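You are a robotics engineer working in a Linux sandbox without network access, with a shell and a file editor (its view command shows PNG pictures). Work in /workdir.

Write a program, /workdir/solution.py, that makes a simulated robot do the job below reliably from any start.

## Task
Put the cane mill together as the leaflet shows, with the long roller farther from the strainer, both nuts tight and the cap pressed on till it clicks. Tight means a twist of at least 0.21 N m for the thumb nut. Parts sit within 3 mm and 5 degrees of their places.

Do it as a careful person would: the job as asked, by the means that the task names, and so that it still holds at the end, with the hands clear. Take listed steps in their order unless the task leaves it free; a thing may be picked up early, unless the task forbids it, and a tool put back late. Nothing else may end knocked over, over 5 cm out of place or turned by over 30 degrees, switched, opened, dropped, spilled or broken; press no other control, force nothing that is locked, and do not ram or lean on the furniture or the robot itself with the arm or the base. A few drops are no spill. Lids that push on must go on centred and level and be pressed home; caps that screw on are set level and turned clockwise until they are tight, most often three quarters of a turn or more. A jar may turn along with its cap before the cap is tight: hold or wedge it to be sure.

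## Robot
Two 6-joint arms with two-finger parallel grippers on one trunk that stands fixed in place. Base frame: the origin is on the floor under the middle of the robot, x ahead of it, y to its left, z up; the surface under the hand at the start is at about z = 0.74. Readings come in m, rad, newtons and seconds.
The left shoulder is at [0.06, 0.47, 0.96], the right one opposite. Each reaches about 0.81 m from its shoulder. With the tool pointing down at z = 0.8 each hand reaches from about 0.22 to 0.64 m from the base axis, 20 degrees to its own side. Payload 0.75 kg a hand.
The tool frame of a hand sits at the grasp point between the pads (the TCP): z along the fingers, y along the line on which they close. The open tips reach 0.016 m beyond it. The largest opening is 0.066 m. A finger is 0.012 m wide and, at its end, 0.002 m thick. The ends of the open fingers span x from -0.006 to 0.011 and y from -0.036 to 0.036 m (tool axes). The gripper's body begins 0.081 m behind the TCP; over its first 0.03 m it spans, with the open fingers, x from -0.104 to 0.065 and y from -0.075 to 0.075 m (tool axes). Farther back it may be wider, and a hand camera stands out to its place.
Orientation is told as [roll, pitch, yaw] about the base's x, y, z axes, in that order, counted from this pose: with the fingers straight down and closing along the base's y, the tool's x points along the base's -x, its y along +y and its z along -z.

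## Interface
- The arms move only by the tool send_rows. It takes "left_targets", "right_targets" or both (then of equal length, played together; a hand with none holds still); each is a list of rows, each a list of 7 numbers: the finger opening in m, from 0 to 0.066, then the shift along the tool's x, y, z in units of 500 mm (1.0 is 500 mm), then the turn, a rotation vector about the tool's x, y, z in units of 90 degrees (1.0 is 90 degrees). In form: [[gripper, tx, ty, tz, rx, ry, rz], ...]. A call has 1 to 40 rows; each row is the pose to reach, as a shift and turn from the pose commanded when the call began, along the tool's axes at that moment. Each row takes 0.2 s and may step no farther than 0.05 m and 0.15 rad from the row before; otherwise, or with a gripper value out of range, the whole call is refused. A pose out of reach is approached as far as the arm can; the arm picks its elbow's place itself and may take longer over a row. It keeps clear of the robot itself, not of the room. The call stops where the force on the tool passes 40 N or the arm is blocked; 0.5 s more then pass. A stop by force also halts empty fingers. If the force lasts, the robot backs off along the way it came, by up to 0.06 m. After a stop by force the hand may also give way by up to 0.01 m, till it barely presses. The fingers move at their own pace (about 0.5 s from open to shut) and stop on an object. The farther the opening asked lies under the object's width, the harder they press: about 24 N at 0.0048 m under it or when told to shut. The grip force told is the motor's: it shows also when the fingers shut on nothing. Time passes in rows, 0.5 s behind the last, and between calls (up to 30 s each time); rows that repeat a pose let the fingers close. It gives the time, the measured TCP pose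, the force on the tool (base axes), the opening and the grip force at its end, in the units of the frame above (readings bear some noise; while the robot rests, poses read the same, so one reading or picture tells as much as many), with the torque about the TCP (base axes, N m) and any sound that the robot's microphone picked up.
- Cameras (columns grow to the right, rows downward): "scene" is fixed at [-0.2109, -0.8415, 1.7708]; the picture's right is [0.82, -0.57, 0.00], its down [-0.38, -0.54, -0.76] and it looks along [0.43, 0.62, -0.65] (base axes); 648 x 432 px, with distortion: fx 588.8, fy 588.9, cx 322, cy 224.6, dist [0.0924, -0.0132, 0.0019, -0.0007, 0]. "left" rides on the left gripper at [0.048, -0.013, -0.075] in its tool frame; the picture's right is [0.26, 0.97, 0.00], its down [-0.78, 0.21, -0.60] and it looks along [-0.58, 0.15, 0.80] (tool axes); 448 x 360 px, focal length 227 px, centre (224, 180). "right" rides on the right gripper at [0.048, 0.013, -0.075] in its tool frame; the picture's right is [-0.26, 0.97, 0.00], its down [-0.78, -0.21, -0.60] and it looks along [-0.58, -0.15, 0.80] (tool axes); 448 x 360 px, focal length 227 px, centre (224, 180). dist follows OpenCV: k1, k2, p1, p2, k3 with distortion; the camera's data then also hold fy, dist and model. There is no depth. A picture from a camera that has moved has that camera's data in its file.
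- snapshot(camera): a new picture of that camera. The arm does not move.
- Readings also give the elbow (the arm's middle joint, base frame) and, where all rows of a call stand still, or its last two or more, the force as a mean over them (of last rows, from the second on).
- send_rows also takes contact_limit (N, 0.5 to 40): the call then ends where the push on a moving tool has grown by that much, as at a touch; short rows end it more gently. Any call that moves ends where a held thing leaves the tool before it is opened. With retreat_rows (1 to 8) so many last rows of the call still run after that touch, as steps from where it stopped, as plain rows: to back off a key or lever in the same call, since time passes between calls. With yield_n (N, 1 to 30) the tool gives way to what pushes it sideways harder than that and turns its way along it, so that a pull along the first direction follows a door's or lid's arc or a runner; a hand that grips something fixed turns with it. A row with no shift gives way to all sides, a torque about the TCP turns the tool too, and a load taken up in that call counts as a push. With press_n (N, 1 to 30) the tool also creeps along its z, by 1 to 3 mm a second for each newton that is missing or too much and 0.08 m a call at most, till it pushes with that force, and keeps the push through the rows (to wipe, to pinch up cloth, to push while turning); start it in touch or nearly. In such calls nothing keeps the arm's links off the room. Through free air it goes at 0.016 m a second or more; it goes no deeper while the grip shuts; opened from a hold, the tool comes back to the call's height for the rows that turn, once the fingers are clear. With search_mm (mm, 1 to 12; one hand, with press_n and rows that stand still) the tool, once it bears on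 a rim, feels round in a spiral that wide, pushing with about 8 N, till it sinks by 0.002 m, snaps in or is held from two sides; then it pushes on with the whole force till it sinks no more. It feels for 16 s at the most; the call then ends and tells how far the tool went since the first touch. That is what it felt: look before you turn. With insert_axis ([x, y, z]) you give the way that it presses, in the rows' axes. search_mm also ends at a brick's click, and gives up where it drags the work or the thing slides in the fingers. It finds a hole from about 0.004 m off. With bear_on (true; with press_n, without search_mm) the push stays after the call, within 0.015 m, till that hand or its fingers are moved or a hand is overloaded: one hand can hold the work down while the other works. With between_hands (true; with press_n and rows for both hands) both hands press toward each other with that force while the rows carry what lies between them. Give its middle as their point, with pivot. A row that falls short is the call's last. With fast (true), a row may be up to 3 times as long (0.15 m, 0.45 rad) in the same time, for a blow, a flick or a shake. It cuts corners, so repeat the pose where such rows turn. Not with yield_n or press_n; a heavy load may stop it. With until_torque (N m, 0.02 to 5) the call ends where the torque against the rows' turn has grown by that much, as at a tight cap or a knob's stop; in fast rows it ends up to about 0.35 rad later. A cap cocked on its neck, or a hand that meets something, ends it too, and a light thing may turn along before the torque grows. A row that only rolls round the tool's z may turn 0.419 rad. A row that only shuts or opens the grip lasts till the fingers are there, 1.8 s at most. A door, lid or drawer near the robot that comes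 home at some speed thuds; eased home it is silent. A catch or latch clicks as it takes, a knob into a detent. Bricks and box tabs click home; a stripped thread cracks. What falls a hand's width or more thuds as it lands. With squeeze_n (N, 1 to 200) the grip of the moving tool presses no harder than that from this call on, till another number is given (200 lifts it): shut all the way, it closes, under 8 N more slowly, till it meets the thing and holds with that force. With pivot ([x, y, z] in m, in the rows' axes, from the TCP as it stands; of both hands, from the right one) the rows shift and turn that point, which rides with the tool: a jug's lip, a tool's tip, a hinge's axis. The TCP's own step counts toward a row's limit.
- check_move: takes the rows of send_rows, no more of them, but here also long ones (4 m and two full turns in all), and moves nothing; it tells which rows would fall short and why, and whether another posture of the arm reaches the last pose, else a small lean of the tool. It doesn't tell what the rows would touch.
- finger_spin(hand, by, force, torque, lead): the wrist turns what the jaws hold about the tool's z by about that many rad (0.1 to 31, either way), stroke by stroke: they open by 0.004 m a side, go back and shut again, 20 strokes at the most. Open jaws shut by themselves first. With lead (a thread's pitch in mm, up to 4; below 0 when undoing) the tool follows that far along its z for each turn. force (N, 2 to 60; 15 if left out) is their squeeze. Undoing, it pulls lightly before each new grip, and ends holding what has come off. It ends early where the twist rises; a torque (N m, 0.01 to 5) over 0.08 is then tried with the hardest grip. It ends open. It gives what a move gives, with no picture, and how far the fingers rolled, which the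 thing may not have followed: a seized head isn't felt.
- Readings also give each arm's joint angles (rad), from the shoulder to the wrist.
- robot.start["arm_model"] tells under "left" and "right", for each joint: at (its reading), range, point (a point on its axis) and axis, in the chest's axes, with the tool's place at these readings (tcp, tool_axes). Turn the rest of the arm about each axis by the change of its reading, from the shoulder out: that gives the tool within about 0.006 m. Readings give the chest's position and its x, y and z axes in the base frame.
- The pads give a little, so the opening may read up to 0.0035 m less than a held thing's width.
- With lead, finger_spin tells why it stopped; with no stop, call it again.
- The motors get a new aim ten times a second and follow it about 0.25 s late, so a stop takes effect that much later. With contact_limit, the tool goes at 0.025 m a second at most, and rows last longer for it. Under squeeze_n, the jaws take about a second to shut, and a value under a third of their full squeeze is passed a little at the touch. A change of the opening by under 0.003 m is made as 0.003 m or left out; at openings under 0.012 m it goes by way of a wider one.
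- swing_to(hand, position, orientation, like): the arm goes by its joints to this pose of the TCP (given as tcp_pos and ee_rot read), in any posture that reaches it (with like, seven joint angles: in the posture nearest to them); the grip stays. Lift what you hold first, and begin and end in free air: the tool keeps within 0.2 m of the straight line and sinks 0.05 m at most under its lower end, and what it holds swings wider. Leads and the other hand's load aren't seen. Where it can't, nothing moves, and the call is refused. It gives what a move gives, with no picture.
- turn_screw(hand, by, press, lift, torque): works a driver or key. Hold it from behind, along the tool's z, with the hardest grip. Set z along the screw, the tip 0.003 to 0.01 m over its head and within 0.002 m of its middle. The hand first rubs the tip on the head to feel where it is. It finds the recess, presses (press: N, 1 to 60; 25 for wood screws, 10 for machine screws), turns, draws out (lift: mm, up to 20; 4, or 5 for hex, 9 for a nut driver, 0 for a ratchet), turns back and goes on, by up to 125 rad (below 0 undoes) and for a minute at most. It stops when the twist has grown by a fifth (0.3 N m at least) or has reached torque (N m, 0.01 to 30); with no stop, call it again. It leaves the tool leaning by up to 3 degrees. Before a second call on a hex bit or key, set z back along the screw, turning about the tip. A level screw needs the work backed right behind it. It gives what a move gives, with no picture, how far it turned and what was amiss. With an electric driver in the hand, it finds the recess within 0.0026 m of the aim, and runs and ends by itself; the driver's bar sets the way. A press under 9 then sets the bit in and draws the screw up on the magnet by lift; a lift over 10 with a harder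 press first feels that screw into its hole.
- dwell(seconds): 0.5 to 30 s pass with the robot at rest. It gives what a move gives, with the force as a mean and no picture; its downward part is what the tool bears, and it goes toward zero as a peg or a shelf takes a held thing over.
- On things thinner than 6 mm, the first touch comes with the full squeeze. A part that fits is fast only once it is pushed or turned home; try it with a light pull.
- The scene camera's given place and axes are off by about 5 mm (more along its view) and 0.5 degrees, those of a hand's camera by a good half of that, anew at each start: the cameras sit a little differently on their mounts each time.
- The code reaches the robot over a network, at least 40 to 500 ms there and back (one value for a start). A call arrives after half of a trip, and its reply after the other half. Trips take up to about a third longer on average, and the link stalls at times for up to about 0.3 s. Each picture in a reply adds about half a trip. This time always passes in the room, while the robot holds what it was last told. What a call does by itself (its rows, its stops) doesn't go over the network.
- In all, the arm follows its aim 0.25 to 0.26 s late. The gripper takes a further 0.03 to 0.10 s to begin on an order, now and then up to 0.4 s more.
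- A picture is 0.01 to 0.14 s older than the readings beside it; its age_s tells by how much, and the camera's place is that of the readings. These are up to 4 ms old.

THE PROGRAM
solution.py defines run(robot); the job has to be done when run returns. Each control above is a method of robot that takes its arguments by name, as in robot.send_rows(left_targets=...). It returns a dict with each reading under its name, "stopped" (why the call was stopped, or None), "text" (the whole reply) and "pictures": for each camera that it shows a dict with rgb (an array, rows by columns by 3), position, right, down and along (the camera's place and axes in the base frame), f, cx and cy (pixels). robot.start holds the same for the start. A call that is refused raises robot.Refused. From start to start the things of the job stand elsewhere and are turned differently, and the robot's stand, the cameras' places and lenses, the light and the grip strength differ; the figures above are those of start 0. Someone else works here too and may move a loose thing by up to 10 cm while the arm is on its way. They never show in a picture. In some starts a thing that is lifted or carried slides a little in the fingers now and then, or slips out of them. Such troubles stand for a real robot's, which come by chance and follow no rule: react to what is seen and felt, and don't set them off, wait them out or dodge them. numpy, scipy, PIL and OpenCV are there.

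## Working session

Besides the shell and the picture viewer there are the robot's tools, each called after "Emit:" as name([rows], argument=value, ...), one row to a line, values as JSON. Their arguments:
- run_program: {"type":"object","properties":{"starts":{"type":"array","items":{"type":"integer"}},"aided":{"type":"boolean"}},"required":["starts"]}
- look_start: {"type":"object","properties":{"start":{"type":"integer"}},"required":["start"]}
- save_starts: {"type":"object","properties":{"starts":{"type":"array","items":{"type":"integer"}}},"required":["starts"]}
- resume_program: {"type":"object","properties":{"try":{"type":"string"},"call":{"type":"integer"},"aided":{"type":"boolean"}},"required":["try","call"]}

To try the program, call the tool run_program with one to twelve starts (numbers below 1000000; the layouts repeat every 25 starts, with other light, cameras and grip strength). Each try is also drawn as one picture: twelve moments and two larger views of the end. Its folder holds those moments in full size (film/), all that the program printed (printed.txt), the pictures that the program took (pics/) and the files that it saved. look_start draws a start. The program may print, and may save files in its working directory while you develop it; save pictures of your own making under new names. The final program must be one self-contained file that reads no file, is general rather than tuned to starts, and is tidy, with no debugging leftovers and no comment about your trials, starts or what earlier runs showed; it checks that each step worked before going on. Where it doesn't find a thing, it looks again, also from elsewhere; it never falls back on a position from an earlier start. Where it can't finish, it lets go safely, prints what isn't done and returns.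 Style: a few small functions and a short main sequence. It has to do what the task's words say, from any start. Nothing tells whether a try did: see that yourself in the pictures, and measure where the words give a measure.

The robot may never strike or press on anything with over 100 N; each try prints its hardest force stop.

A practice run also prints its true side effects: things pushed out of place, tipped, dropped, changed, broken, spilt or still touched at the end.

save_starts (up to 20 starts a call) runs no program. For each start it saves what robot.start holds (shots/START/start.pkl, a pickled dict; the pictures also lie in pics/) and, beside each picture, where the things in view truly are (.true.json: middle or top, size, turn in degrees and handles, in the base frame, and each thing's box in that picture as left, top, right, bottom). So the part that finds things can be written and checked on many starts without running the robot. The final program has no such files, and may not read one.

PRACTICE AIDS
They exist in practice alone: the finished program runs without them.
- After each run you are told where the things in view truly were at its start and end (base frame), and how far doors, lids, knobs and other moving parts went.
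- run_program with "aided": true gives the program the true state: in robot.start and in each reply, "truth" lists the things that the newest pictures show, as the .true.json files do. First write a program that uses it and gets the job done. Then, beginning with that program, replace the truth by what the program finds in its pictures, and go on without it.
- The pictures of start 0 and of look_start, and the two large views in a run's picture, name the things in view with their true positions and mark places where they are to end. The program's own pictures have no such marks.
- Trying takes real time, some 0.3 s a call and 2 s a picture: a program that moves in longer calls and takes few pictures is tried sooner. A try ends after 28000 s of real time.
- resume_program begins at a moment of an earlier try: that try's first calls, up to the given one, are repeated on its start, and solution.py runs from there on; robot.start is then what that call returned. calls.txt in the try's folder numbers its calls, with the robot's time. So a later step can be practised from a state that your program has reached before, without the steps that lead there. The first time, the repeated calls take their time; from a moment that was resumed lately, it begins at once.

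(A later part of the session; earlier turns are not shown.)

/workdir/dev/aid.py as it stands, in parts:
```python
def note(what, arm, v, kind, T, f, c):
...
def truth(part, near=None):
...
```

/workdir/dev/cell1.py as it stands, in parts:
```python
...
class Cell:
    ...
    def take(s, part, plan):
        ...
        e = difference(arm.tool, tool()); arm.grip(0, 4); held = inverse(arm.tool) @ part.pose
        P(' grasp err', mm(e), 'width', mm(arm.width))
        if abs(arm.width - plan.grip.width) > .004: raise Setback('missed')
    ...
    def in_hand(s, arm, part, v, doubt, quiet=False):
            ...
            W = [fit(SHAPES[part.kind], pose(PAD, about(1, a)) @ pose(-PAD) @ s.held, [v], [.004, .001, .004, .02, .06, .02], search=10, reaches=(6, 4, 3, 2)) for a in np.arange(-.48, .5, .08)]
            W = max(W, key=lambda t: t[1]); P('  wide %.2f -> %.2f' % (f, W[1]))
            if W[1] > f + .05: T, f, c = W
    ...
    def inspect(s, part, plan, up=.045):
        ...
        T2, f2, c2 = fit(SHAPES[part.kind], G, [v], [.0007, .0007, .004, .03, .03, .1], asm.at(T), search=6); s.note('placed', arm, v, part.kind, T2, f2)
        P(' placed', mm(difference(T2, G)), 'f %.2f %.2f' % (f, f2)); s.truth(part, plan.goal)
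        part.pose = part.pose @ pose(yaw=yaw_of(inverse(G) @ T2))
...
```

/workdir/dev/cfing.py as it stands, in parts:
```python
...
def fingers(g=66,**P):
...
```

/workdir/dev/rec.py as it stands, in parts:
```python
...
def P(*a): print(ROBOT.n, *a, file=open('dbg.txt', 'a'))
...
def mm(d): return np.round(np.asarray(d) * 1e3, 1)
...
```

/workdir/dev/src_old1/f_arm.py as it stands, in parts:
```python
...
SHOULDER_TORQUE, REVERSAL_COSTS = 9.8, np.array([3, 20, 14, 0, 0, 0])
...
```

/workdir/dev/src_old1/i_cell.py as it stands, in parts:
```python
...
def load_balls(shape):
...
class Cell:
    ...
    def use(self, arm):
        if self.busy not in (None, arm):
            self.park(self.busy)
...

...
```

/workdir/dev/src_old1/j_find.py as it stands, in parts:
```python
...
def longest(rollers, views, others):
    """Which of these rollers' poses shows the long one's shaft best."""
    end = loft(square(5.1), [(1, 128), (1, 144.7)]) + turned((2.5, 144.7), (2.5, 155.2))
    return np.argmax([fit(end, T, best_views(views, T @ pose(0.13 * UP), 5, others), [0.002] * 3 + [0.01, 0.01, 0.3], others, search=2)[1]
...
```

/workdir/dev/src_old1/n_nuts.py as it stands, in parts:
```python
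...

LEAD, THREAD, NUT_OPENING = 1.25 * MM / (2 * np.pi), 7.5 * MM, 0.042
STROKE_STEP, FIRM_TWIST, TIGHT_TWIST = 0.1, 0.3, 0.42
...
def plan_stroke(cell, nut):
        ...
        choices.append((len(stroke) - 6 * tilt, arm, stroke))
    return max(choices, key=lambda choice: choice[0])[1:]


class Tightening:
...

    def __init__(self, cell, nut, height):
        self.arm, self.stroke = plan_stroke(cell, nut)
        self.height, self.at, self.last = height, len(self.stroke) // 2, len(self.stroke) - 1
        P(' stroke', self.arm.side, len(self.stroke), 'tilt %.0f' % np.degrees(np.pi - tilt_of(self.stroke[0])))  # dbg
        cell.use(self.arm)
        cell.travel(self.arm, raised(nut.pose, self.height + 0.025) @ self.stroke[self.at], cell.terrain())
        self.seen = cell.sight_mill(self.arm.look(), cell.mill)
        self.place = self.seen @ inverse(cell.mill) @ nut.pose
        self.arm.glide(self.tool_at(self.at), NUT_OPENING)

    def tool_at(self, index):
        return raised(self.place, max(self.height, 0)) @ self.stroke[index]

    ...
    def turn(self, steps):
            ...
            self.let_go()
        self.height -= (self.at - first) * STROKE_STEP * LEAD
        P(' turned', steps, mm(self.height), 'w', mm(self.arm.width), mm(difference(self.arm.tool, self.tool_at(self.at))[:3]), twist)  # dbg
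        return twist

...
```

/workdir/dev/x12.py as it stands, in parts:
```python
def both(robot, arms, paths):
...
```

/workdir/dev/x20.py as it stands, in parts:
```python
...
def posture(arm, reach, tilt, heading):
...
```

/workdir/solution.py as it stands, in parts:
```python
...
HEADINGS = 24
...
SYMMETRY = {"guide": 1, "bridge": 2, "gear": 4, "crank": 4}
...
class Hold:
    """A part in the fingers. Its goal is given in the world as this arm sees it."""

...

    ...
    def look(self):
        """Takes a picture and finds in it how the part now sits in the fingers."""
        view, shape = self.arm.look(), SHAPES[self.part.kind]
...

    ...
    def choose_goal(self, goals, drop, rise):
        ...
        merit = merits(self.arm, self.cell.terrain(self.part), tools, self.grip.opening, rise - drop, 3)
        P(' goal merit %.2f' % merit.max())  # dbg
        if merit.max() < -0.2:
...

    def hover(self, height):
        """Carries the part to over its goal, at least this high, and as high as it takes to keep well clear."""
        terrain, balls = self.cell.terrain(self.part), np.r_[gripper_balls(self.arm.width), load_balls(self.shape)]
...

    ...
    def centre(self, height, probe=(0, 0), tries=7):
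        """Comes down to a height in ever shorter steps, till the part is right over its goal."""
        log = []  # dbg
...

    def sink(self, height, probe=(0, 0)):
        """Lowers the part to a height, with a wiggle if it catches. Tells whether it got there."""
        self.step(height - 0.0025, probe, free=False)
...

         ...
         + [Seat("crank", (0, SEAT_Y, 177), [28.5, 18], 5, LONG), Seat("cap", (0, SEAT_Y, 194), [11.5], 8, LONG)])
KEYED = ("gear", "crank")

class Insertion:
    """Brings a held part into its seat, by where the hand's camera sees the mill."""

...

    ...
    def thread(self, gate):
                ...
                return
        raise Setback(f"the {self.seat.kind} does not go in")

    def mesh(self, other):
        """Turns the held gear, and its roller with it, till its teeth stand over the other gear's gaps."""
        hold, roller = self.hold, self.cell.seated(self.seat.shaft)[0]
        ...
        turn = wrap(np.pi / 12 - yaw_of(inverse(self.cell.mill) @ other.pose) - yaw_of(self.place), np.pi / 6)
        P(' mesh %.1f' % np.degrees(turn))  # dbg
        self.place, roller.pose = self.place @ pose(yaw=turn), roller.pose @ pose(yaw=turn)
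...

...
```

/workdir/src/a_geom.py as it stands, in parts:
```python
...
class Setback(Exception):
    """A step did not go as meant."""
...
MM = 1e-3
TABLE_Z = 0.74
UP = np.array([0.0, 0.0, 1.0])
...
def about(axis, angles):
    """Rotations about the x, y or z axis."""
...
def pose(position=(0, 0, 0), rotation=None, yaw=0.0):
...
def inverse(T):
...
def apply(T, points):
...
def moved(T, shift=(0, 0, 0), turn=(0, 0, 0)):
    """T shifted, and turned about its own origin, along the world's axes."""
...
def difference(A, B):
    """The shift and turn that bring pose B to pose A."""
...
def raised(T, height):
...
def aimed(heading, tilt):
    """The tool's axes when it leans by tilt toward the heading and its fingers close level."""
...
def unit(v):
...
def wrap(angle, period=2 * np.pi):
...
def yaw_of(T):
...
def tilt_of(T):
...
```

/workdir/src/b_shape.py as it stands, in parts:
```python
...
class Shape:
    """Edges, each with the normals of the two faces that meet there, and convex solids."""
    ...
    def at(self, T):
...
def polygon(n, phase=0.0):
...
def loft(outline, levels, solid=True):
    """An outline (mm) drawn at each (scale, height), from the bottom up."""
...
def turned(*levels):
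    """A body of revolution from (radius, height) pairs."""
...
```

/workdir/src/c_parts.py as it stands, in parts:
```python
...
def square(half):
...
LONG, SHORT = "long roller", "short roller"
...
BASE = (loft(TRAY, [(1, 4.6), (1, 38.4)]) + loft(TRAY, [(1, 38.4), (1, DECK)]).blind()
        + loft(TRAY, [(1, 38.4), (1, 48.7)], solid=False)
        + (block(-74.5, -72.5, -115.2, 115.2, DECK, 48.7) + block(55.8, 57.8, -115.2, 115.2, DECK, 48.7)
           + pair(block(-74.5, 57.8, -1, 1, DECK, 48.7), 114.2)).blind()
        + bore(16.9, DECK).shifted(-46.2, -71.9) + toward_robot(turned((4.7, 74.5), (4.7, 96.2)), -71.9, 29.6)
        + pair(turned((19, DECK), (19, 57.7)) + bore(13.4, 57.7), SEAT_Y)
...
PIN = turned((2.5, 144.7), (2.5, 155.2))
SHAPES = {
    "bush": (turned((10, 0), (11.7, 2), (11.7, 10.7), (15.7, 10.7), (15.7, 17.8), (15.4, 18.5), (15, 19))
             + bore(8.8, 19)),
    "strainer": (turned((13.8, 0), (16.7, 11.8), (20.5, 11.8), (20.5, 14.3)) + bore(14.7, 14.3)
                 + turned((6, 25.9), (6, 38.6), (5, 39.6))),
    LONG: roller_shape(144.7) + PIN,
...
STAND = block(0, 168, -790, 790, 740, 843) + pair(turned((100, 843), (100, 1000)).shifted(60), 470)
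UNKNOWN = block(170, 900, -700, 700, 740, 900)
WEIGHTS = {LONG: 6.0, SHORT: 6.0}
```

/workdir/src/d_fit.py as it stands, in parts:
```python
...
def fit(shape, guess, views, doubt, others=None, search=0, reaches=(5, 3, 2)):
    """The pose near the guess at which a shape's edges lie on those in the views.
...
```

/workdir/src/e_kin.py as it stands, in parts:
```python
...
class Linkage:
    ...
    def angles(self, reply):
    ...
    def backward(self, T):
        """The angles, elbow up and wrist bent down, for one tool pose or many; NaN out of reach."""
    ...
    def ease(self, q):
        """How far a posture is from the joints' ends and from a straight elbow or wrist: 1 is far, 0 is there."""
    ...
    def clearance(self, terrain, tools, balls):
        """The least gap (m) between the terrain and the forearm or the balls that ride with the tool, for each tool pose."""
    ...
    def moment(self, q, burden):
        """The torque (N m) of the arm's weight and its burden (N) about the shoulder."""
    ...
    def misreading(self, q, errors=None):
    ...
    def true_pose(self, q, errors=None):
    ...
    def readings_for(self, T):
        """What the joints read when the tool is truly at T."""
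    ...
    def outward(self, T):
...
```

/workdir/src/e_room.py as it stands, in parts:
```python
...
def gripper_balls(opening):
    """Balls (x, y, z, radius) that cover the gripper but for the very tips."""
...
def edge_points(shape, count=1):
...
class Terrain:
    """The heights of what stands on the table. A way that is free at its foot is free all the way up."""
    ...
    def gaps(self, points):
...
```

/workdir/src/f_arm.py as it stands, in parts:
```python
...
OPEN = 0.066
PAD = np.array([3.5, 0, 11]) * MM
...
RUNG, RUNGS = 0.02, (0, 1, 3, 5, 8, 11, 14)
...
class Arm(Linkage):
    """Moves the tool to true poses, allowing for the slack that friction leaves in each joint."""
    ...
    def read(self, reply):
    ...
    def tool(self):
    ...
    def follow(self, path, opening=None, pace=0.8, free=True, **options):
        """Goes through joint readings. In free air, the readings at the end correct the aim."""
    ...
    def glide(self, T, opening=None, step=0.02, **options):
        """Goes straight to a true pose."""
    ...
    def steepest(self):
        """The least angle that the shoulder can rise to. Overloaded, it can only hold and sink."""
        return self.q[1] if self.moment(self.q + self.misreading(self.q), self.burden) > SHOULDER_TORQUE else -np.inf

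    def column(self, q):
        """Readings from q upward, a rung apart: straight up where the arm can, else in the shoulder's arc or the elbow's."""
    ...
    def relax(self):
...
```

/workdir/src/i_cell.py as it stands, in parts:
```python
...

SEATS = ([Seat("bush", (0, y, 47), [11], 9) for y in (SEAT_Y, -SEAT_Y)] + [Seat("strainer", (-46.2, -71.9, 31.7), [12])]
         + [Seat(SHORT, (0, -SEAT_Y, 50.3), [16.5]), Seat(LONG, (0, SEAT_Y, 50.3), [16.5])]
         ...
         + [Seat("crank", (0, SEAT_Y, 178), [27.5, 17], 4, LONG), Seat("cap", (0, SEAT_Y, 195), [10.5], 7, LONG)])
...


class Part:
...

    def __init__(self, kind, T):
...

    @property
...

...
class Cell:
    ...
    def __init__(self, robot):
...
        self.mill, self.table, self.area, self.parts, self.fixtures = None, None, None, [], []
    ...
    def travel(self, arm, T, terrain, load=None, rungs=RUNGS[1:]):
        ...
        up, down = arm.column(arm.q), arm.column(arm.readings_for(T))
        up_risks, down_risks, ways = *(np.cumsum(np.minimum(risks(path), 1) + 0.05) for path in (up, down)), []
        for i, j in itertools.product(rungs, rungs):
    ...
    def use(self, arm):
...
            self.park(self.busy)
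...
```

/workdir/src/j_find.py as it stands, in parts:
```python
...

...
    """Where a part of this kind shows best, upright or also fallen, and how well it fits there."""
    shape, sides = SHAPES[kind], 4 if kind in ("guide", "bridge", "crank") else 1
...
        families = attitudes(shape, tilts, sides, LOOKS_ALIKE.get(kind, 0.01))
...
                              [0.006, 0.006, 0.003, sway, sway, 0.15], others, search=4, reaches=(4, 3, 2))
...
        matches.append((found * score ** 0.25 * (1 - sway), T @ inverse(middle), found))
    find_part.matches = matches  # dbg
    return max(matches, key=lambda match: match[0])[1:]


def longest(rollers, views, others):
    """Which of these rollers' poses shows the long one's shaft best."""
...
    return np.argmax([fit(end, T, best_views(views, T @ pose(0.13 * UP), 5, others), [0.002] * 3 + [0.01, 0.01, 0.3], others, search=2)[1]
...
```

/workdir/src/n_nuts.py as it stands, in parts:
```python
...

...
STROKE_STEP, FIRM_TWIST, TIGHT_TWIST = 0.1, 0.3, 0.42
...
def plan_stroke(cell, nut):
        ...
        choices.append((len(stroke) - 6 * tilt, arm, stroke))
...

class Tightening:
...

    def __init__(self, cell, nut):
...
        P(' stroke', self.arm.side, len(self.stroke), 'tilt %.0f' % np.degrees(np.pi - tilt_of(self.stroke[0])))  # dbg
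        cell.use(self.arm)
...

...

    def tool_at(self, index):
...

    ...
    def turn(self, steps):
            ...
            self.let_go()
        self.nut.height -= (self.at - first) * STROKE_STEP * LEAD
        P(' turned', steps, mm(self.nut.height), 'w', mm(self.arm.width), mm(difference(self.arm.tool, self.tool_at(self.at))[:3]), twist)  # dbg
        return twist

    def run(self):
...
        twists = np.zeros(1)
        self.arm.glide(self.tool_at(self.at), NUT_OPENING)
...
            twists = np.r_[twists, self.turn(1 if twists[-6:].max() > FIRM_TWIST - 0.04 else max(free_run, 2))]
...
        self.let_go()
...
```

```bash
cd /workdir; python - <<'E'
def sub(f,a,b):
    t=open(f).read(); assert t.count(a)==1,(f,a,t.count(a)); open(f,'w').write(t.replace(a,b))
sub('src/f_arm.py','self.moment(self.q, self.burden) > SHOULDER_TORQUE','self.moment(self.q + self.misreading(self.q), self.burden) > SHOULDER_TORQUE')
sub('src/i_cell.py','np.cumsum(risks(up) + 0.05), np.cumsum(risks(down) + 0.05), []','*(np.cumsum(np.minimum(risks(path), 1) + 0.05) for path in (up, down)), []')
E
cat > src/k_hold.py <<'E'


# ---------------------------------------------------------------- a part in the fingers

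LEEWAY = {"bridge": (0.004, 0.003), "guide": (0.008, 0.008), "gear": (0.008, 0.015), "crank": (0.008, 0.015)}
TIP_CORNERS = np.array([[8.6, 0, 16], [-1.2, 0, 16]]) * MM
STRAIGHT = np.zeros(3)


def grasp_for(plan):
    """The planned grasp, on the part as it was last seen, with the fingertips off the ground."""
    part, period = plan.part, 2 * np.pi / SYMMETRY.get(plan.part.kind, 1000)
    T = part.pose @ pose(yaw=period * np.rint(yaw_of(inverse(part.pose) @ plan.start) / period)) @ plan.tool
    return raised(T, max(0, edge_points(part.shape)[:, 2].min() + 0.0012 - apply(T, TIP_CORNERS)[:, 2].min()))


def take(cell, plan):
    """Comes down on a part, looking twice on the way, and lifts it. Stops short if it lies otherwise than planned."""
    arm, part, planned = plan.arm, plan.part, grasp_for(plan)
    height = max(0.045, edge_points(part.shape)[:, 2].max() + 0.03 - planned[2, 3])
    while height > 0.03 and arm.ease(arm.backward(raised(planned, height))) < 0.1:
        height -= 0.01
    cell.travel(arm, moved(raised(planned, height), -0.004 * arm.outward(planned)), cell.terrain())
    cell.sight_part(arm.look(), part, lookalikes(part.kind, part.pose), 0.01, 30)
    if np.linalg.norm(difference(grasp_for(plan), planned) / np.repeat([0.015, 0.25], 3)) > 1:
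        return None
    arm.glide(raised(grasp_for(plan), 0.012), plan.grip.opening)
    cell.sight_part(arm.look(), part, [part.pose], 0.003, 6)
    grasp = grasp_for(plan)
    for _ in range(3):
        arm.nudge(grasp)
        if np.linalg.norm(apply(arm.tool, PAD) - apply(grasp, PAD)) < 0.002:
            break
    P(' grasp err', mm(difference(arm.tool, grasp))); truth(part)  # dbg
    arm.grip(0, 4)
    cell.hold = Hold(cell, arm, part, plan.grip)
    cell.hold.lift()
    return cell.hold


class Hold:
    """A part in the fingers. Its goal is given in the world as this arm sees it."""

    def __init__(self, cell, arm, part, grip):
        self.cell, self.arm, self.part, self.grip = cell, arm, part, grip
        self.pose, self.goal = inverse(arm.tool) @ part.pose, part.pose

    @property
    def shape(self):
        return SHAPES[self.part.kind].at(self.pose)

    @property
    def error(self):
        return difference(self.arm.tool @ self.pose, self.goal)

    @property
    def firm(self):
        return self.arm.opening == 0 and max(self.grip.width - 0.004, 0.001) < self.arm.width < self.grip.width + 0.004

    def check(self):
        if not self.firm:
            raise Setback(f"the {self.part.kind} is not in the fingers")

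    def tool_for(self, height):
        return raised(self.goal, height) @ inverse(self.pose)

    def look(self):
        """Takes a picture and finds in it how the part now sits in the fingers."""
        self.check()
        view, shape = self.arm.look(), SHAPES[self.part.kind]
        camera, view.camera = view.camera, self.arm.mount
        T, found, _ = fit(shape, self.pose, [view], [0.002, 0.0015, 0.002, 0.02, 0.04, 0.02], search=5, reaches=(4, 3, 2))
        if found < 0.55:
            swings = [pose(PAD, about(1, angle)) @ pose(-PAD) @ self.pose for angle in np.arange(-0.48, 0.5, 0.08)]
            wide = max((fit(shape, guess, [view], [0.004, 0.001, 0.004, 0.02, 0.06, 0.02], search=12, reaches=(6, 4, 3, 2)) for guess in swings),
                       key=lambda result: result[1])
            P('  wide %.2f -> %.2f' % (found, wide[1]))  # dbg
            T, found, _ = wide if wide[1] > found + 0.05 else (T, found, _)
        d = difference(T, self.pose)  # dbg
        if found < .55 or np.abs(d[:3]).max() > .001 or np.abs(d[3:]).max() > .02: P(' hand', mm(d), 'f %.2f' % found, 'w', mm(self.arm.width))  # dbg
        note('hand', self.arm, view, self.part.kind, T, found, self.cell)  # dbg
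        self.pose, view.camera = T, camera
        return view

    def lift(self):
        self.check()
        self.arm.burden = WEIGHTS.get(self.part.kind, 0.0)
        P(' lift moment %.1f' % self.arm.moment(self.arm.q + self.arm.misreading(self.arm.q), self.arm.burden))  # dbg
        self.arm.follow(self.arm.column(self.arm.q)[1:3])
        self.look()

    def choose_goal(self, goals, drop=0.0, rise=0.03, hover=0.0):
        """Takes the goal that suits the way the part is held. Tells whether any does."""
        arm, tools = self.arm, goals @ inverse(self.pose)
        q = np.nan_to_num(arm.backward(raised(tools, hover)) - arm.misreading(arm.q))
        merit = merits(arm, self.cell.terrain(self.part), raised(tools, drop), self.grip.opening, rise - drop, 1.5)
        merit = np.minimum(merit, (q[:, 1] - arm.steepest) / 0.04 + 0.3)
        best = np.argmax(merit - 0.03 * np.abs(q[:, 3] - arm.q[3]) - np.linalg.norm(tools[:, :3, 3] - arm.tool[:3, 3], axis=1))
        P(' goal merit %.2f' % merit[best])  # dbg
        self.goal = goals[best]
        return merit[best] > -0.2

    def hover(self, height):
        """Carries the part to over its goal, at least this high, and as high as it takes to keep well clear."""
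        arm, terrain, balls = self.arm, self.cell.terrain(self.part), np.r_[gripper_balls(self.arm.width), load_balls(self.shape)]
        heights = height + np.arange(0, 0.1, 0.004)
        tools = np.array([self.tool_for(h) for h in heights])
        T = tools[np.argmax(np.minimum(terrain.clearance(tools, balls), 0.02) - 0.05 * heights + np.minimum(arm.ease(arm.backward(tools)), 0))]
        self.cell.travel(arm, moved(T, -0.004 * arm.outward(T)), terrain, self.shape)

    def step(self, height, probe=STRAIGHT, free=True):
        """Brings the part to a height over its goal, shifted and turned by the probe."""
        T = moved(raised(self.goal, height), [*probe[:2], 0], probe[2] * UP) @ inverse(self.pose)
        self.arm.nudge(T, self.pose[:3, 3], LEEWAY.get(self.part.kind, (0.008, 0.05)), free=free)

    def centre(self, height, probe, tries):
        """Comes down to a height in ever shorter steps, till the part is right over its goal."""
        log = []  # dbg
        for count in range(tries):
            error = self.error
            off = np.linalg.norm(error[:2] - probe[:2]) + abs(error[5] - probe[2]) * {"bridge": 0.09, "gear": 0.01, "crank": 0.01}.get(self.part.kind, 0)
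            if off < 0.0006 + 0.0001 * count and height - 0.0015 < error[2] < height + 0.002:
                break
            self.step(max(height, 0.6 * height + 0.4 * error[2] - 0.0005), probe)
            log.append(mm(self.error[:3]).tolist())  # dbg
        P(' centre', log, mm(self.error[3:]))  # dbg

    def sink(self, height, probe=STRAIGHT):
        """Lowers the part to a height, with a wiggle if it catches. Tells whether it got there."""
        self.step(height - 0.0025, probe, free=False)
        log = [mm(self.error[:3]).tolist()]  # dbg
        for size in (0.0012, 0.0022):
            if self.error[2] > height:
                self.arm.wiggle(size, self.pose[:3, 3])
                log.append(mm(self.error[:3]).tolist())  # dbg
        P(' sink', mm(height), log, mm(self.error[3:]))  # dbg
        self.check()
        return self.error[2] <= height

    def release(self):
        self.arm.grip(self.grip.opening - 0.002)
        self.arm.burden, self.cell.hold = 0.0, None
        self.arm.relax()
        self.arm.follow(self.arm.column(self.arm.q)[1:3])

    def put_down(self, spots=()):
        """Sets the part down on one of these spots, or else wherever there is room, upright if it can."""
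        arm = self.arm
        choices = itertools.chain([np.array(spots)], (self.cell.spots(self.part, tilt) for tilt in np.radians([0, 90, 180])))
        if not any(len(goals) and self.choose_goal(goals) for goals in choices):
            raise Setback(f"there is no room to put the {self.part.kind} down")
        self.cell.travel(arm, arm.true_pose(arm.column(arm.readings_for(self.tool_for(0)))[1]), self.cell.terrain(self.part), self.shape)
        self.look()
        arm.glide(self.tool_for(0.006))
        arm.glide(self.tool_for(-0.0015), step=0.003, free=False)
        P(' put down', mm(self.goal[:3, 3]), mm(self.error))  # dbg
        self.part.pose = moved(self.goal, [*self.error[:2], 0])
        self.release()
        if 0.5 < tilt_of(self.goal) < 2.6:
            self.cell.parts.remove(self.part)
            look_about(self.cell, self.goal[:3, 3])
E
cat > src/l_survey.py <<'E'


# ---------------------------------------------------------------- taking stock

# Where each hand looks over the table from: its reach (m), its heading toward the middle, its tilt and its spin (degrees).
LOOKOUTS = [(0.27, 12, -5, 0), (0.27, 52, -5, 0), (0.38, 70, 3, 0), (0.38, 44, 3, 0), (0.38, 16, 3, 0), (0.5, 28, 10, 0), (0.5, 54, 14, 0),
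            (0.65, 56, 33, 170), (0.65, 34, 33, 170), (0.65, 10, 33, 170)]
# Views of one place: the distance (m), the heading against the straight way, the least tilt and the spin (rad).
MILL_VIEWS = [(0.3, 0.7, 0.25, 0.5), (0.27, 0, 0.3, 1), (0.26, 0, 0.45, 0), (0.27, 0, 0.3, -1), (0.3, -0.7, 0.25, -0.5), (0.36, 0, 0.6, 0)]
STEEP_VIEWS = [(0.26, 0.9, 0, 0), (0.26, 0, -0.3, 0), (0.26, -0.9, 0, 0), (0.26, -0.2, 0.1, 1.5), (0.26, 0, 0.1, 2.8)]
PLAINEST = ["bridge", "crank", "gear", "bush", "cap", "strainer", SHORT, LONG, "guide", "nut"]


def tour(cell, arm, tools):
    """Takes a picture from each tool pose, keeping above all that may stand on the table."""
    cell.use(arm)
    terrain, shots = Terrain([STAND, UNKNOWN] + cell.fixtures + cell.shapes()), []
    for T in tools:
        cell.travel(arm, T, terrain, rungs=RUNGS)
        shots.append(arm.snapshot())
    if arm.mount is arm.given_mount:
        find_mount(arm, [picture for picture, _ in shots])
    return [arm.view(*shot) for shot in shots]


def look_round(cell, arm):
    tools, inward, swerve = [], -np.sign(arm.shoulder[1]), cell.dice.uniform(-0.15, 0.15) * (cell.mill is not None or cell.setbacks > 0)
    for reach, *angles in LOOKOUTS:
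        heading, tilt, spin = np.radians(angles) * [inward, 1, inward] + [swerve, 0, 0]
        tools.append(pose(arm.shoulder * [1, 1, 0] + about(2, heading) @ [reach, 0, 1.03], aimed(heading, tilt) @ about(2, spin)))
    return tour(cell, arm, tools)


def look_closely(cell, arm, target, choices):
    terrain, (x, y, _), tools = Terrain([UNKNOWN] + cell.fixtures + cell.shapes()), arm.outward(pose(target)), []
    for distance, heading, tilt, spin in choices:
        axes = aimed(np.full(10, np.arctan2(y, x) + heading), tilt + 0.1 * np.arange(10)) @ about(2, spin)
        options = np.array([pose(target - R @ apply(arm.mount, unit(np.array([0, -0.3, 1])) * distance), R) for R in axes])
        options = raised(options, np.maximum(0.045 - terrain.clearance(options, gripper_balls(OPEN)), 0))
        tools += list(options[arm.ease(arm.backward(options)) > 0.4][:1])
    return tour(cell, arm, tools)


def nearest_arms(cell, place):
    return sorted(cell.arms, key=lambda arm: np.linalg.norm(place - arm.shoulder) - 0.08 * (arm is cell.busy))


def find_bearings(cell):
    """Finds the mill and learns the arms' errors from it. Gives the views taken."""
    rounds = [look_round(cell, arm) for arm in cell.arms]
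    mill, found = max(map(find_mill, rounds), key=lambda sight: sight[1])
    P('mill seen', mm(mill[:2, 3]), mm(yaw_of(mill)), found)  # dbg
    if found < 0.4:
        raise Setback("the mill is nowhere to be seen")
    views = sum(rounds + [look_closely(cell, arm, apply(mill, 0.05 * UP), MILL_VIEWS) for arm in cell.arms[::-1]], [])
    cell.mill = calibrate(cell.arms, views, mill)
    return views


def unexplained(cell, views):
    """The room as the views show it, with all known things faded."""
    volume = Volume(views, max(edge_points(shape)[:, 2].max() for shape in cell.shapes()) - TABLE_Z + 0.02)
    for shape, kind in zip(cell.shapes(), ["base"] + [part.kind for part in cell.parts]):
        volume.explain(shape, PAINT.get(kind, "steel"))
    if cell.table is None:
        cell.fixtures, cell.table = find_fixtures(volume, cell.mill)
    for shape in cell.fixtures:
        volume.explain(shape, "bronze")
    return volume


def identify(cell, views, seat=None):
    """Finds the missing parts in the views, first those that stand plainly upright. What is in doubt gets a closer look."""
    volume, rollers = unexplained(cell, views), {LONG, SHORT} <= set(cell.missing())

    def find(room, kind, places, fallen):
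        hints = [raised(T, height) for height in (0, 0.008) for T in cell.goals(seat)[:1]] if seat and seat.kind == kind else []
        return find_part(room, SHORT if rollers and kind == LONG else kind, cell.terrain(), sum(cell.shapes(), Shape()), places, fallen, hints)

    for fallen in (False, True, True):
        for kind in sorted(cell.missing(), key=lambda kind: (fallen and kind not in WEIGHTS, PLAINEST.index(kind))):
            T, found = find(volume, kind, cell.table, fallen)
            P(' found', kind, fallen, 'f %.2f' % found, mm(T[:3, 3]), round(np.degrees(tilt_of(T))))  # dbg
            if found > (0.3 if fallen else 0.58):
                volume.explain(SHAPES[kind].at(T), PAINT.get(kind, "steel"))
            if fallen and 0.3 < found < 0.62:
                middle = edge_points(SHAPES[kind].at(T)).mean(0)
                closer = unexplained(cell, look_closely(cell, nearest_arms(cell, middle)[0], middle, STEEP_VIEWS))
                T, found = find(closer, kind, cell.table[np.linalg.norm(cell.table - middle[:2], axis=1) < 0.06], True)
                P('  closer', 'f %.2f' % found, mm(T[:3, 3]), round(np.degrees(tilt_of(T))))  # dbg
            if found > (0.48 if fallen else 0.58):
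                cell.parts.append(Part(kind, T))
    if rollers and len(both := cell.loose(LONG) + cell.loose(SHORT)) == 2:
        long = longest([part.pose for part in both], views, BASE.at(cell.mill))
        both[long].kind, both[1 - long].kind = LONG, SHORT


def survey(cell):
    views = find_bearings(cell)
    identify(cell, views)
    if cell.missing():
        identify(cell, sum((look_round(cell, arm) for arm in cell.arms), views[-12:]))
    places = np.array([part.pose[:2, 3] for part in cell.parts] + [cell.mill[:2, 3]])
    cell.area = np.maximum(places.min(0), [0.25, -0.5]), np.minimum(places.max(0), [0.58, 0.5])


def recheck(cell, views, place):
    """Follows the mill if it has moved, and forgets the loose parts near a place that are no longer there."""
    assembly, doubt = cell.assembly(), [0.004, 0.004, 0.001, 0.002, 0.002, 0.02]
    T, found, count = fit(assembly, cell.mill, best_views(views, cell.mill, 3), doubt, search=8)
    if count > 200 and found < 0.3 and (sight := find_mill(views))[1] > 0.45:
        T, found, count = fit(assembly, sight[0], best_views(views, sight[0], 3), doubt, search=8)
    P(' recheck mill', mm(difference(T, cell.mill)), 'f %.2f' % found, count)  # dbg
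    if count > 400 and found > 0.4 and np.linalg.norm(difference(T, cell.mill) / np.repeat([0.003, 0.02], 3)) > 1:
        change = pose([*T[:2, 3], TABLE_Z], yaw=yaw_of(T)) @ inverse(cell.mill)
        cell.mill = change @ cell.mill
        for part in cell.parts:
            part.pose = change @ part.pose if part.seat else part.pose
    for part in [part for part in cell.parts if not part.seat and np.linalg.norm((part.pose[:3, 3] - place)[:2]) < 0.12]:
        others = sum(cell.shapes(part), Shape())
        _, found, count = fit(SHAPES[part.kind], part.pose, best_views(views, part.pose, 3, others), [0.003] * 3 + [0.02] * 3, others, search=4)
        if count > 60 and found < 0.35:
            P(' gone', part.kind, found)  # dbg
            cell.parts.remove(part)


def look_about(cell, place, seat=None):
    """Brings what is known up to date near a place."""
    views, place = [], np.r_[place[:2], min(cell.terrain().heights(place[None])[0], TABLE_Z + 0.08)]
    for arm in nearest_arms(cell, place):
        views += look_closely(cell, arm, place, STEEP_VIEWS)
        if len(views) > 2:
            recheck(cell, views, place)
            if cell.missing():
                identify(cell, views, seat)
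            if not cell.missing():
                return
E
python - <<'E'
def sub(f,a,b):
    t=open(f).read(); assert t.count(a)==1,(f,a,t.count(a)); open(f,'w').write(t.replace(a,b))
f='/workdir/src/j_find.py'
t=open(f).read(); a=t.index('def find_part('); b=t.index('def longest(')
t=t[:a]+'''def find_part(volume, kind, terrain, others, places, fallen, hints=()):
    """Where a part of this kind shows best, upright or also fallen, and how well it fits there."""
    shape, sides = SHAPES[kind], 4 if kind in ("guide", "bridge", "crank") else 1
    middle, guesses, matches = pose(inner_points(shape, 40).mean(0)), [(0.3, T, 0.03) for T in hints], [(0, pose(), 0)]
    for tilts, sway, count in [([0], 0.01, 6), (range(60, 121, 10) if kind in WEIGHTS else range(15, 181, 15), 0.15, 14)][:1 + fallen]:
        families = attitudes(shape, tilts, sides, LOOKS_ALIKE.get(kind, 0.01))
        guesses += [(score, T, sway) for score, T in volume.search(shape, PAINT.get(kind, "steel"), families, terrain, count, places)]
    for score, T, sway in guesses:
        T, found, count = fit(shape.at(inverse(middle)), T @ middle, best_views(volume.views, T @ middle, 5, others),
                              [0.006, 0.006, 0.003, sway, sway, 0.15], others, search=4, reaches=(4, 3, 2))
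        found *= min(1, count / 60)
        matches.append((found * score ** 0.25 * (1 - sway), T @ inverse(middle), found))
    find_part.matches = matches  # dbg
    return max(matches, key=lambda match: match[0])[1:]


'''+t[b:]
t=t.replace('''end = loft(square(5.1), [(1, 128), (1, 144.7)]) + turned((2.5, 144.7), (2.5, 155.2))''','''end = loft(square(5.1), [(1, 128), (1, 144.7)]) + PIN''')
open(f,'w').write(t)
E
```

```text
(no output)
```

```bash
cd /workdir; cat > src/m_steps.py <<'E'


# ---------------------------------------------------------------- putting parts in their seats

# Shifts to try where a part catches, with a turn in units of what each kind can bear.
PROBES = np.c_[np.r_[[[0, 0]] * 2, 1.3 * polygon(5)[[0, 2, 4, 1, 3]], 2.6 * polygon(7, 0.4)[[0, 3, 6, 2, 5, 1, 4]]] * MM,
               [0, 0, 1, -1, 0, 2, -2, 0, 1, -1, 0, 1, -1, 0]]
PROBE_TURNS = {"bridge": 0.005, "guide": 0.015, "gear": 0.06, "crank": 0.06}
# What is pressed home: the height of its top, the fingers' opening and their sways (mm).
PRESSES = {"bush": (19, 21, (9, -2, 6)), "cap": (16.5, 3, ())}


class Insertion:
    """Brings a held part into its seat, by where the hand's camera sees the mill."""

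    def __init__(self, hold, seat, rehearsed=None):
        self.hold, self.cell, self.seat, self.blind = hold, hold.cell, seat, rehearsed is not None
        if not hold.choose_goal(self.cell.goals(seat), seat.drop - 0.0025, seat.rise, 0.1 * (seat.kind in WEIGHTS)):
            raise Setback(f"the {seat.kind} cannot be set in as it is held")
        self.place, self.seen = inverse(self.cell.mill) @ hold.goal, rehearsed if self.blind else self.cell.mill
        self.probes = PROBES * [1, 1, PROBE_TURNS.get(seat.kind, 0)]
        hold.goal = self.seen @ self.place

    def look(self):
        hold = self.hold
        view = hold.look()
        cover = hold.shape.at(hold.arm.tool)
        self.seen = self.cell.sight_mill(view, self.seen, cover, 0.05 if self.blind else 1)
        hold.goal = self.seen @ self.place
        if self.seat.shaft:
            shaft = self.cell.sight_turn(view, self.cell.seated(self.seat.shaft)[0], self.seen, cover)
            self.place = self.place @ pose(yaw=wrap(yaw_of(inverse(hold.goal) @ shaft), np.pi / 2) * (self.seat.kind in KEYED))
            hold.goal = self.seen @ self.place
            hold.goal[:2, 3] = apply(shaft, [0, 0, 0.13])[:2]
        P(' mill', mm(difference(self.seen, self.cell.mill))[:3], 'f %.2f' % self.cell.found, 'ERR', mm(self.hold.error))  # dbg

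    def approach(self):
        hold, gate = self.hold, self.seat.gates[0]
        hold.hover(gate + 0.012)
        self.look()
        if hold.error[2] > gate + 0.035:
            hold.step(hold.error[2] - 0.008)
        hold.step(min(hold.error[2] - 0.002, gate + 0.009))
        self.look()

    def thread(self, gate):
        """Gets the part past a height at which it may catch. Gives the probe that did it."""
        hold, depth = self.hold, max(gate - 0.003, self.seat.drop)
        for count, probe in enumerate(self.probes):
            if count:
                hold.arm.relax()
                hold.step(gate + 0.005, probe)
                self.look()
            hold.centre(gate + 0.002, probe, 4 if gate == self.seat.gates[0] else 3)
            truth(hold.part, hold.goal)  # dbg
            if hold.sink(depth, probe) and hold.look() and hold.error[2] < depth + 0.0015:
                return probe
        hold.step(self.seat.rise)
        raise Setback(f"the {self.seat.kind} does not go in")

    def mesh(self, other):
        """Turns the held gear, and its roller with it, till its teeth stand over the other gear's gaps."""
        hold, roller = self.hold, self.cell.seated(self.seat.shaft)[0]
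        hold.sink(0.016)
        self.cell.sight_turn(hold.look(), other, self.seen, hold.shape.at(hold.arm.tool))
        turn = wrap(np.pi / 12 - yaw_of(inverse(self.cell.mill) @ other.pose) - yaw_of(self.place), np.pi / 6)
        P(' mesh %.1f' % np.degrees(turn))  # dbg
        self.place, roller.pose = self.place @ pose(yaw=turn), roller.pose @ pose(yaw=turn)
        hold.goal = hold.goal @ pose(yaw=turn + np.clip(turn, -0.07, 0.07))
        hold.arm.glide(hold.tool_for(0.013))
        hold.goal = hold.goal @ pose(yaw=-np.clip(turn, -0.07, 0.07))

    def lower(self, probe):
        """Takes the part down the rest of the way."""
        hold, drop = self.hold, self.seat.drop
        for height in np.linspace(hold.error[2], drop, 1 + int(np.ceil(max(hold.error[2] - drop, 0) / 0.009)))[1:]:
            if not any(hold.sink(height, probe + extra) or hold.error[2] < drop + 0.0015 for extra in self.probes[1:8]):
                hold.step(self.seat.rise)
                raise Setback(f"the {self.seat.kind} does not go down")

    def run(self):
        hold, seat = self.hold, self.seat
        self.approach()
        probe = [self.thread(gate) for gate in seat.gates][-1] * [1, 1, 0]
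        for other in self.cell.seated("gear") if seat.kind == "gear" else ():
            self.mesh(other)
        self.lower(probe)
        hold.arm.clicked = False
        if seat.kind == "cap":
            hold.arm.lean(8, hold.pose[:3, 3])
            P(' cap', mm(hold.error)); truth(hold.part, hold.goal)  # dbg
        hold.part.pose, hold.part.seat = self.cell.mill @ self.place, seat
        hold.release()


def inspect(cell, arm, part):
    """A seated part's place and its pose, as the hand's camera sees them. A part that is not there is forgotten."""
    view = arm.look()
    seen = cell.sight_mill(view, cell.mill, part.shape, without=part)
    place, others = seen @ inverse(cell.mill) @ part.pose, cell.assembly(part).at(seen)
    guesses = [raised(T, height) for height in (0, 0.006, 0.012) for T in lookalikes(part.kind, place) if T[2, 2] > 0]
    T, found, _ = max((fit(SHAPES[part.kind], guess, [view], [0.0007, 0.0007, 0.003, 0.03, 0.03, 0.1], others, search=4) for guess in guesses),
                      key=lambda result: result[1])
    note('placed', arm, view, part.kind, T, found, cell)  # dbg
    P(' placed', mm(difference(T, place)), 'f %.2f %.2f' % (cell.found, found)); truth(part)  # dbg
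    if found < 0.38:
        cell.parts.remove(part)
        raise Setback(f"the {part.kind} is not in its seat")
    if part.kind not in ("bridge", "guide"):
        part.pose = part.pose @ pose(yaw=yaw_of(inverse(place) @ T))
    return place, T


def lowest_corner(axes):
    """The point of the fingertips that meets a level face first."""
    weights = np.exp(-(TIP_CORNERS - TIP_CORNERS.mean(0)) @ axes[2] / 0.001)
    return weights @ TIP_CORNERS / weights.sum()


def stand_over(cell, part):
    """Brings a hand over a seated part, from where its fingertips can come down on the part's top. Gives that arm."""
    top, opening, _ = PRESSES.get(part.kind, (edge_points(SHAPES[part.kind])[:, 2].max() / MM, 30, ()))
    heading, tilt = (angles.ravel() for angles in np.meshgrid(np.arange(HEADINGS) * 2 * np.pi / HEADINGS, np.radians(TILTS[3:11])))
    tools = np.array([pose(apply(part.pose, top * MM * UP) - axes @ lowest_corner(axes), axes) for axes in aimed(heading, tilt)])
    terrain, choices = cell.terrain(part), []
    for arm in cell.arms:
        q = np.nan_to_num(arm.backward(tools))
        scores = np.minimum(merits(arm, terrain, tools, opening * MM + 0.004, 0.035), 0.5) - 0.4 * tilt - 0.1 * np.abs(q[:, 3])
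        scores += 0.2 * (arm is cell.busy) - 0.03 * np.abs(q - arm.q).sum(1) + cell.whim() * cell.dice.random(len(q))
        choices.append((scores.max(), arm, tools[scores.argmax()]))
    _, arm, T = max(choices, key=lambda choice: choice[0])
    P(' stand over', arm.side, '%.2f tilt %.0f' % (_, np.degrees(np.pi - tilt_of(T))))  # dbg
    cell.use(arm)
    cell.travel(arm, moved(raised(T, 0.035), -0.004 * arm.outward(T)), cell.terrain())
    return arm


def press(arm, T, kind, force):
    """Sets the fingertips down on a part in this pose, toward its high side, leans on it and rises again."""
    (top, opening, sways), axes = PRESSES[kind], arm.tool[:3, :3]
    ahead = unit(np.cross(axes[:, 1], UP))
    ahead *= np.sign(ahead @ arm.outward(T))
    point, tip = apply(T, top * MM * UP) + ahead * np.clip(-0.08 * T[:3, 2] @ ahead, -0.005, 0.005) * bool(sways), lowest_corner(axes)
    tool = pose(point - axes @ tip, axes)
    arm.glide(raised(tool, 0.012), max(opening * MM, 0.034 * bool(sways)))
    arm.nudge(raised(tool, 0.006), tip, opening=opening * MM)
    arm.nudge(raised(tool, 0.002), tip)
    arm.nudge(raised(tool, -0.002), tip)
    err = lambda A: mm((apply(A, tip) - point) @ np.c_[ahead, np.cross(UP, ahead), UP]); before = err(arm.tool)  # dbg
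    arm.lean(force, tip, [ahead * sway * MM for sway in sways])
    P(' leant', before, err(arm.tool))  # dbg
    arm.glide(raised(arm.tool, 0.01))
    arm.glide(raised(tool, 0.035), OPEN)


def press_home(cell, part):
    """Presses a bush till it sits flat, or the cap till it clicks, a little harder each time."""
    clicked = cell.busy.clicked
    arm = stand_over(cell, part)
    for count, force in enumerate((13, 14, 16, 18, 20, 22, 0)):
        place, T = inspect(cell, arm, part)
        flat = (T - place)[2, 3] < 0.0013 + 0.0003 * count and tilt_of(inverse(place) @ T) < 0.04 + 0.007 * count
        if (clicked or arm.clicked) if part.kind == "cap" else flat:
            return
        if force:
            press(arm, T, part.kind, force)
    raise Setback(f"the {part.kind} does not go home")


def check_seated(cell, part):
    """Makes sure that a part has come down in its seat; if not, it counts as loose again."""
    arm = cell.busy if cell.setbacks == 0 else stand_over(cell, part)
    for _ in range(2):
        place, T = inspect(cell, arm, part)
        if (T - place)[2, 3] < 0.0035:
            return
        arm = stand_over(cell, part)
    part.pose, part.seat = part.pose @ inverse(place) @ T, None
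    raise Setback(f"the {part.kind} sits too high")
E
python - <<'E'
f='/workdir/src/n_nuts.py'
t=open(f).read()
t=t.replace('''    def __init__(self, cell, nut, height):
        self.arm, self.stroke = plan_stroke(cell, nut)
        self.height, self.at, self.last = height, len(self.stroke) // 2, len(self.stroke) - 1
''','''    def __init__(self, cell, nut):
        self.cell, self.nut, (self.arm, self.stroke) = cell, nut, plan_stroke(cell, nut)
        self.at, self.last = len(self.stroke) // 2, len(self.stroke) - 1
''')
t=t.replace('''        cell.travel(self.arm, raised(nut.pose, self.height + 0.025) @ self.stroke[self.at], cell.terrain())
        self.seen = cell.sight_mill(self.arm.look(), cell.mill)
        self.place = self.seen @ inverse(cell.mill) @ nut.pose
        self.arm.glide(self.tool_at(self.at), NUT_OPENING)
''','''        cell.travel(self.arm, raised(nut.pose, THREAD + 0.025) @ self.stroke[self.at], cell.terrain())
        self.stroke, self.place, self.height = nut.pose[:3, :3], None, None
''') if False else t
a=t.index('        cell.travel(self.arm, raised(nut.pose, self.height'); b=t.index('    def tool_at(')
t=t[:a]+'''        cell.travel(self.arm, raised(nut.pose, THREAD + 0.025) @ self.stroke[self.at], cell.terrain())
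        self.measure()

    def measure(self):
        """Looks at the nut. Its height is counted from the turns made, unless it is seen to be quite another."""
        nut, planned = self.nut, self.nut.pose
        self.place, T = inspect(self.cell, self.arm, nut)
        nut.pose, height = planned, (T - self.place)[2, 3]
        if height > THREAD + 0.004:
            nut.pose, nut.seat = raised(planned, height), None
            raise Setback("the nut is not on its thread")
        if abs(height - nut.height) > 0.0025:
            nut.height = max(height - 0.0015, 0)

'''+t[b:]
a=t.index('    def run(self):')
t=t[:a]+'''    def run(self):
        """Turns till the twist is high, or till the pads slip over the lobes, having twisted as hard as they can."""
        twists = np.zeros(1)
        self.arm.glide(self.tool_at(self.at), NUT_OPENING)
        while twists[-1] < TIGHT_TWIST and np.sum(twists[-14:] > FIRM_TWIST) < 6 and self.nut.height > -0.002:
            free_run = int((self.nut.height / LEAD - 1.8) / STROKE_STEP)
            twists = np.r_[twists, self.turn(1 if twists[-6:].max() > FIRM_TWIST - 0.04 else max(free_run, 2))]
        tight = self.nut.height > -0.002
        self.nut.height = max(self.nut.height, 0)
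        self.let_go()
        self.arm.follow(self.arm.column(self.arm.q)[1:3], OPEN)
        self.measure()
        if not tight or self.nut.height > 0.002:
            raise Setback("the nut is not tight yet")
'''
t=t.replace('max(self.height, 0)','max(self.nut.height, 0)').replace('self.height -=','self.nut.height -=').replace('mm(self.height)','mm(self.nut.height)')
t=t.replace('LEAD, THREAD, NUT_OPENING = 1.25 * MM / (2 * np.pi), 7.5 * MM, 0.042','LEAD, NUT_OPENING = 1.25 * MM / (2 * np.pi), 0.042')
t=t.replace('''    return max(choices, key=lambda choice: choice[0])[1:]''','''    _, arm, stroke = max(choices, key=lambda choice: choice[0] if len(choice[2]) > 3 else -99)
    if len(stroke) <= 3:
        raise Setback("the nut is out of reach")
    return arm, stroke''')
open(f,'w').write(t)
f='/workdir/src/i_cell.py'
t=open(f).read()
t=t.replace('''class Part:
    def __init__(self, kind, T):
        self.kind, self.pose, self.seat = kind, T, None
''','''class Part:
    """A part as it was last seen or left. A nut's height is the length of thread that it has yet to run down."""

    def __init__(self, kind, T):
        self.kind, self.pose, self.seat, self.height = kind, T, None, THREAD
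''').replace('KEYED = ("gear", "crank")','KEYED, THREAD = ("gear", "crank"), 7.5 * MM')
t=t.replace('''self.arms, self.busy, self.hold = [Arm(robot, side) for side in ("left", "right")], None, None''','''self.arms = [Arm(robot, side) for side in ("left", "right")]
        self.busy, self.hold = self.arms[1], None''').replace('if self.busy not in (None, arm):','if self.busy is not arm:')
open(f,'w').write(t)
E
cat > src/o_main.py <<'E'


# ---------------------------------------------------------------- the job

MOST_ACTIONS, MOST_SETBACKS = 20, 7


def rehearse(cell, plan):
    """The bridge hides the mill from the hand that holds it, so that hand looks at the mill beforehand, from the same posture."""
    cell.travel(plan.arm, raised(plan.goal @ plan.tool, plan.seat.gates[0]), cell.terrain())
    return cell.sight_mill(plan.arm.look(), cell.mill)


def carry(cell, plan):
    """Takes a part to its seat, or to a spot on the way there."""
    P('=====', plan.part.kind, plan.arm.side, 'seat' if plan.seat else 'RELAY', 'score %.2f' % plan.score, 'w', mm(plan.grip.width), 'from', mm(plan.start[:3, 3]), 'tilts', [round(180 - np.degrees(tilt_of(T @ plan.tool))) for T in (plan.start, plan.goal)], 't', plan.arm.reply['time_s'])  # dbg
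    cell.use(plan.arm)
    rehearsed = rehearse(cell, plan) if plan.seat and plan.part.kind == "bridge" else None
    hold = take(cell, plan)
    if hold and plan.seat:
        Insertion(hold, plan.seat, rehearsed).run()
    elif hold:
        hold.put_down([plan.goal])


def secure(cell, part):
    if part.kind == "nut":
        Tightening(cell, part).run()
    elif part.kind in PRESSES:
        press_home(cell, part)
    else:
        check_seated(cell, part)


def free_hand(cell):
    """Puts down what is still in the fingers, or forgets what has left them."""
    arm = cell.busy
    if cell.hold and cell.hold.firm:
        arm.relax()
        cell.hold.put_down()
    elif cell.hold:
        cell.parts.remove(cell.hold.part)
        arm.burden, cell.hold = 0.0, None
    if arm.opening == 0:
        arm.grip(min(arm.width + 0.01, OPEN))
    arm.relax()


def recover(cell, seat):
    """Looks where things went wrong. A part that has fallen into its seat counts as put there."""
    place = cell.busy.tool[:3, 3]
    free_hand(cell)
    look_about(cell, place, None if cell.occupant(seat) else seat)
    for part in [] if cell.occupant(seat) else cell.loose(seat.kind):
        T = min(cell.goals(seat), key=lambda goal: np.linalg.norm(difference(goal, part.pose)))
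        gap = difference(part.pose, T)
        if np.linalg.norm(gap[:2]) < 0.004 and gap[2] < (0.016 if seat.kind in (*PRESSES, "nut") else 0.003) and np.linalg.norm(gap[3:5]) < 0.25:
            part.pose, part.seat = T, seat


def advance(cell, seat):
    """Does the next thing toward filling a seat. Tells when it is done."""
    if cell.area is None:
        survey(cell)
    elif part := cell.occupant(seat):
        secure(cell, part)
        return True
    elif cell.loose(seat.kind):
        carry(cell, choose(cell, seat))
    else:
        identify(cell, sum((look_round(cell, arm) for arm in cell.arms), []), seat)
        if not cell.loose(seat.kind):
            raise Setback(f"the {seat.kind} is nowhere to be seen")
    return False


def fill(cell, seat):
    """Tells whether the seat got filled."""
    cell.setbacks, troubled = 0, False
    for _ in range(MOST_ACTIONS):
        try:
            if troubled and cell.area is not None:
                recover(cell, seat)
            troubled = False
            if advance(cell, seat):
                return True
        except Setback as trouble:
            print(f"{seat.kind}: {trouble}")
            P('SETBACK', trouble)  # dbg
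            cell.setbacks, troubled = cell.setbacks + 1, True
            if cell.setbacks > MOST_SETBACKS:
                break
    return False


def withdraw(cell):
    for _ in range(3):
        try:
            free_hand(cell)
            return cell.park(cell.busy)
        except Setback as trouble:
            print(f"withdrawing: {trouble}")


def run(robot):
    cell, left = Cell(robot), list(SEATS)
    while left and fill(cell, left[0]):
        left.pop(0)
    withdraw(cell)
    print("Not done: " + ", ".join(seat.kind for seat in left) if left else "The mill is put together.")
E
cat src/n_nuts.py | sed -n 1,60p
```

```text
# ---------------------------------------------------------------- turning the nuts down

LEAD, NUT_OPENING = 1.25 * MM / (2 * np.pi), 0.042
STROKE_STEP, FIRM_TWIST, TIGHT_TWIST = 0.1, 0.3, 0.42
STROKE_TILTS = (0, 15, 22, 30, 38, 45)


def longest_run(flags):
    bounds = np.flatnonzero(np.diff(np.r_[0, flags, 0])).reshape(-1, 2)
    return slice(*max(bounds, key=np.diff, default=(0, 0)))


def plan_stroke(cell, nut):
    """The arm that can make the longest clockwise stroke round a nut, and its tool poses in the nut's frame."""
    terrain, choices = cell.terrain(nut), []
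    for arm, tilt in itertools.product(cell.arms, np.radians(STROKE_TILTS)):
        x, y, _ = arm.outward(nut.pose) @ nut.pose[:3, :3]
        pad, height = PAD * [tilt > 0, 1, 1], 0.0055 + 0.005 * (np.cos(tilt) + np.sin(tilt))
        tools = np.array([pose(height * UP - axes @ pad, axes) for axes in aimed(np.arctan2(y, x) - np.arange(-2.8, 2.8, STROKE_STEP), tilt)])
        stroke = tools[longest_run(merits(arm, terrain, raised(nut.pose, 0.003) @ tools, NUT_OPENING, 0.01) > 0.15)]
        choices.append((len(stroke) - 6 * tilt, arm, stroke))
    _, arm, stroke = max(choices, key=lambda choice: choice[0] if len(choice[2]) > 3 else -99)
    if len(stroke) <= 3:
        raise Setback("the nut is out of reach")
    return arm, stroke


class Tightening:
    """Turns a nut down its post: in long strokes while it is high, then in short steps, reading the twist."""

    def __init__(self, cell, nut):
        self.cell, self.nut, (self.arm, self.stroke) = cell, nut, plan_stroke(cell, nut)
        self.at, self.last = len(self.stroke) // 2, len(self.stroke) - 1
        P(' stroke', self.arm.side, len(self.stroke), 'tilt %.0f' % np.degrees(np.pi - tilt_of(self.stroke[0])))  # dbg
        cell.use(self.arm)
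        cell.travel(self.arm, raised(nut.pose, THREAD + 0.025) @ self.stroke[self.at], cell.terrain())
        self.measure()

    def measure(self):
        """Looks at the nut. Its height is counted from the turns made, unless it is seen to be quite another."""
        nut, planned = self.nut, self.nut.pose
        self.place, T = inspect(self.cell, self.arm, nut)
        nut.pose, height = planned, (T - self.place)[2, 3]
        if height > THREAD + 0.004:
            nut.pose, nut.seat = raised(planned, height), None
            raise Setback("the nut is not on its thread")
        if abs(height - nut.height) > 0.0025:
            nut.height = max(height - 0.0015, 0)

    def tool_at(self, index):
        return raised(self.place, max(self.nut.height, 0)) @ self.stroke[index]

    def swing(self, end, **options):
        way = 1 if end > self.at else -1
        path, self.at = [self.arm.readings_for(self.tool_at(index)) for index in range(self.at, end + way, way)[1:]], end
        self.arm.follow(path, pace=0.95, **options)

    def let_go(self):
```

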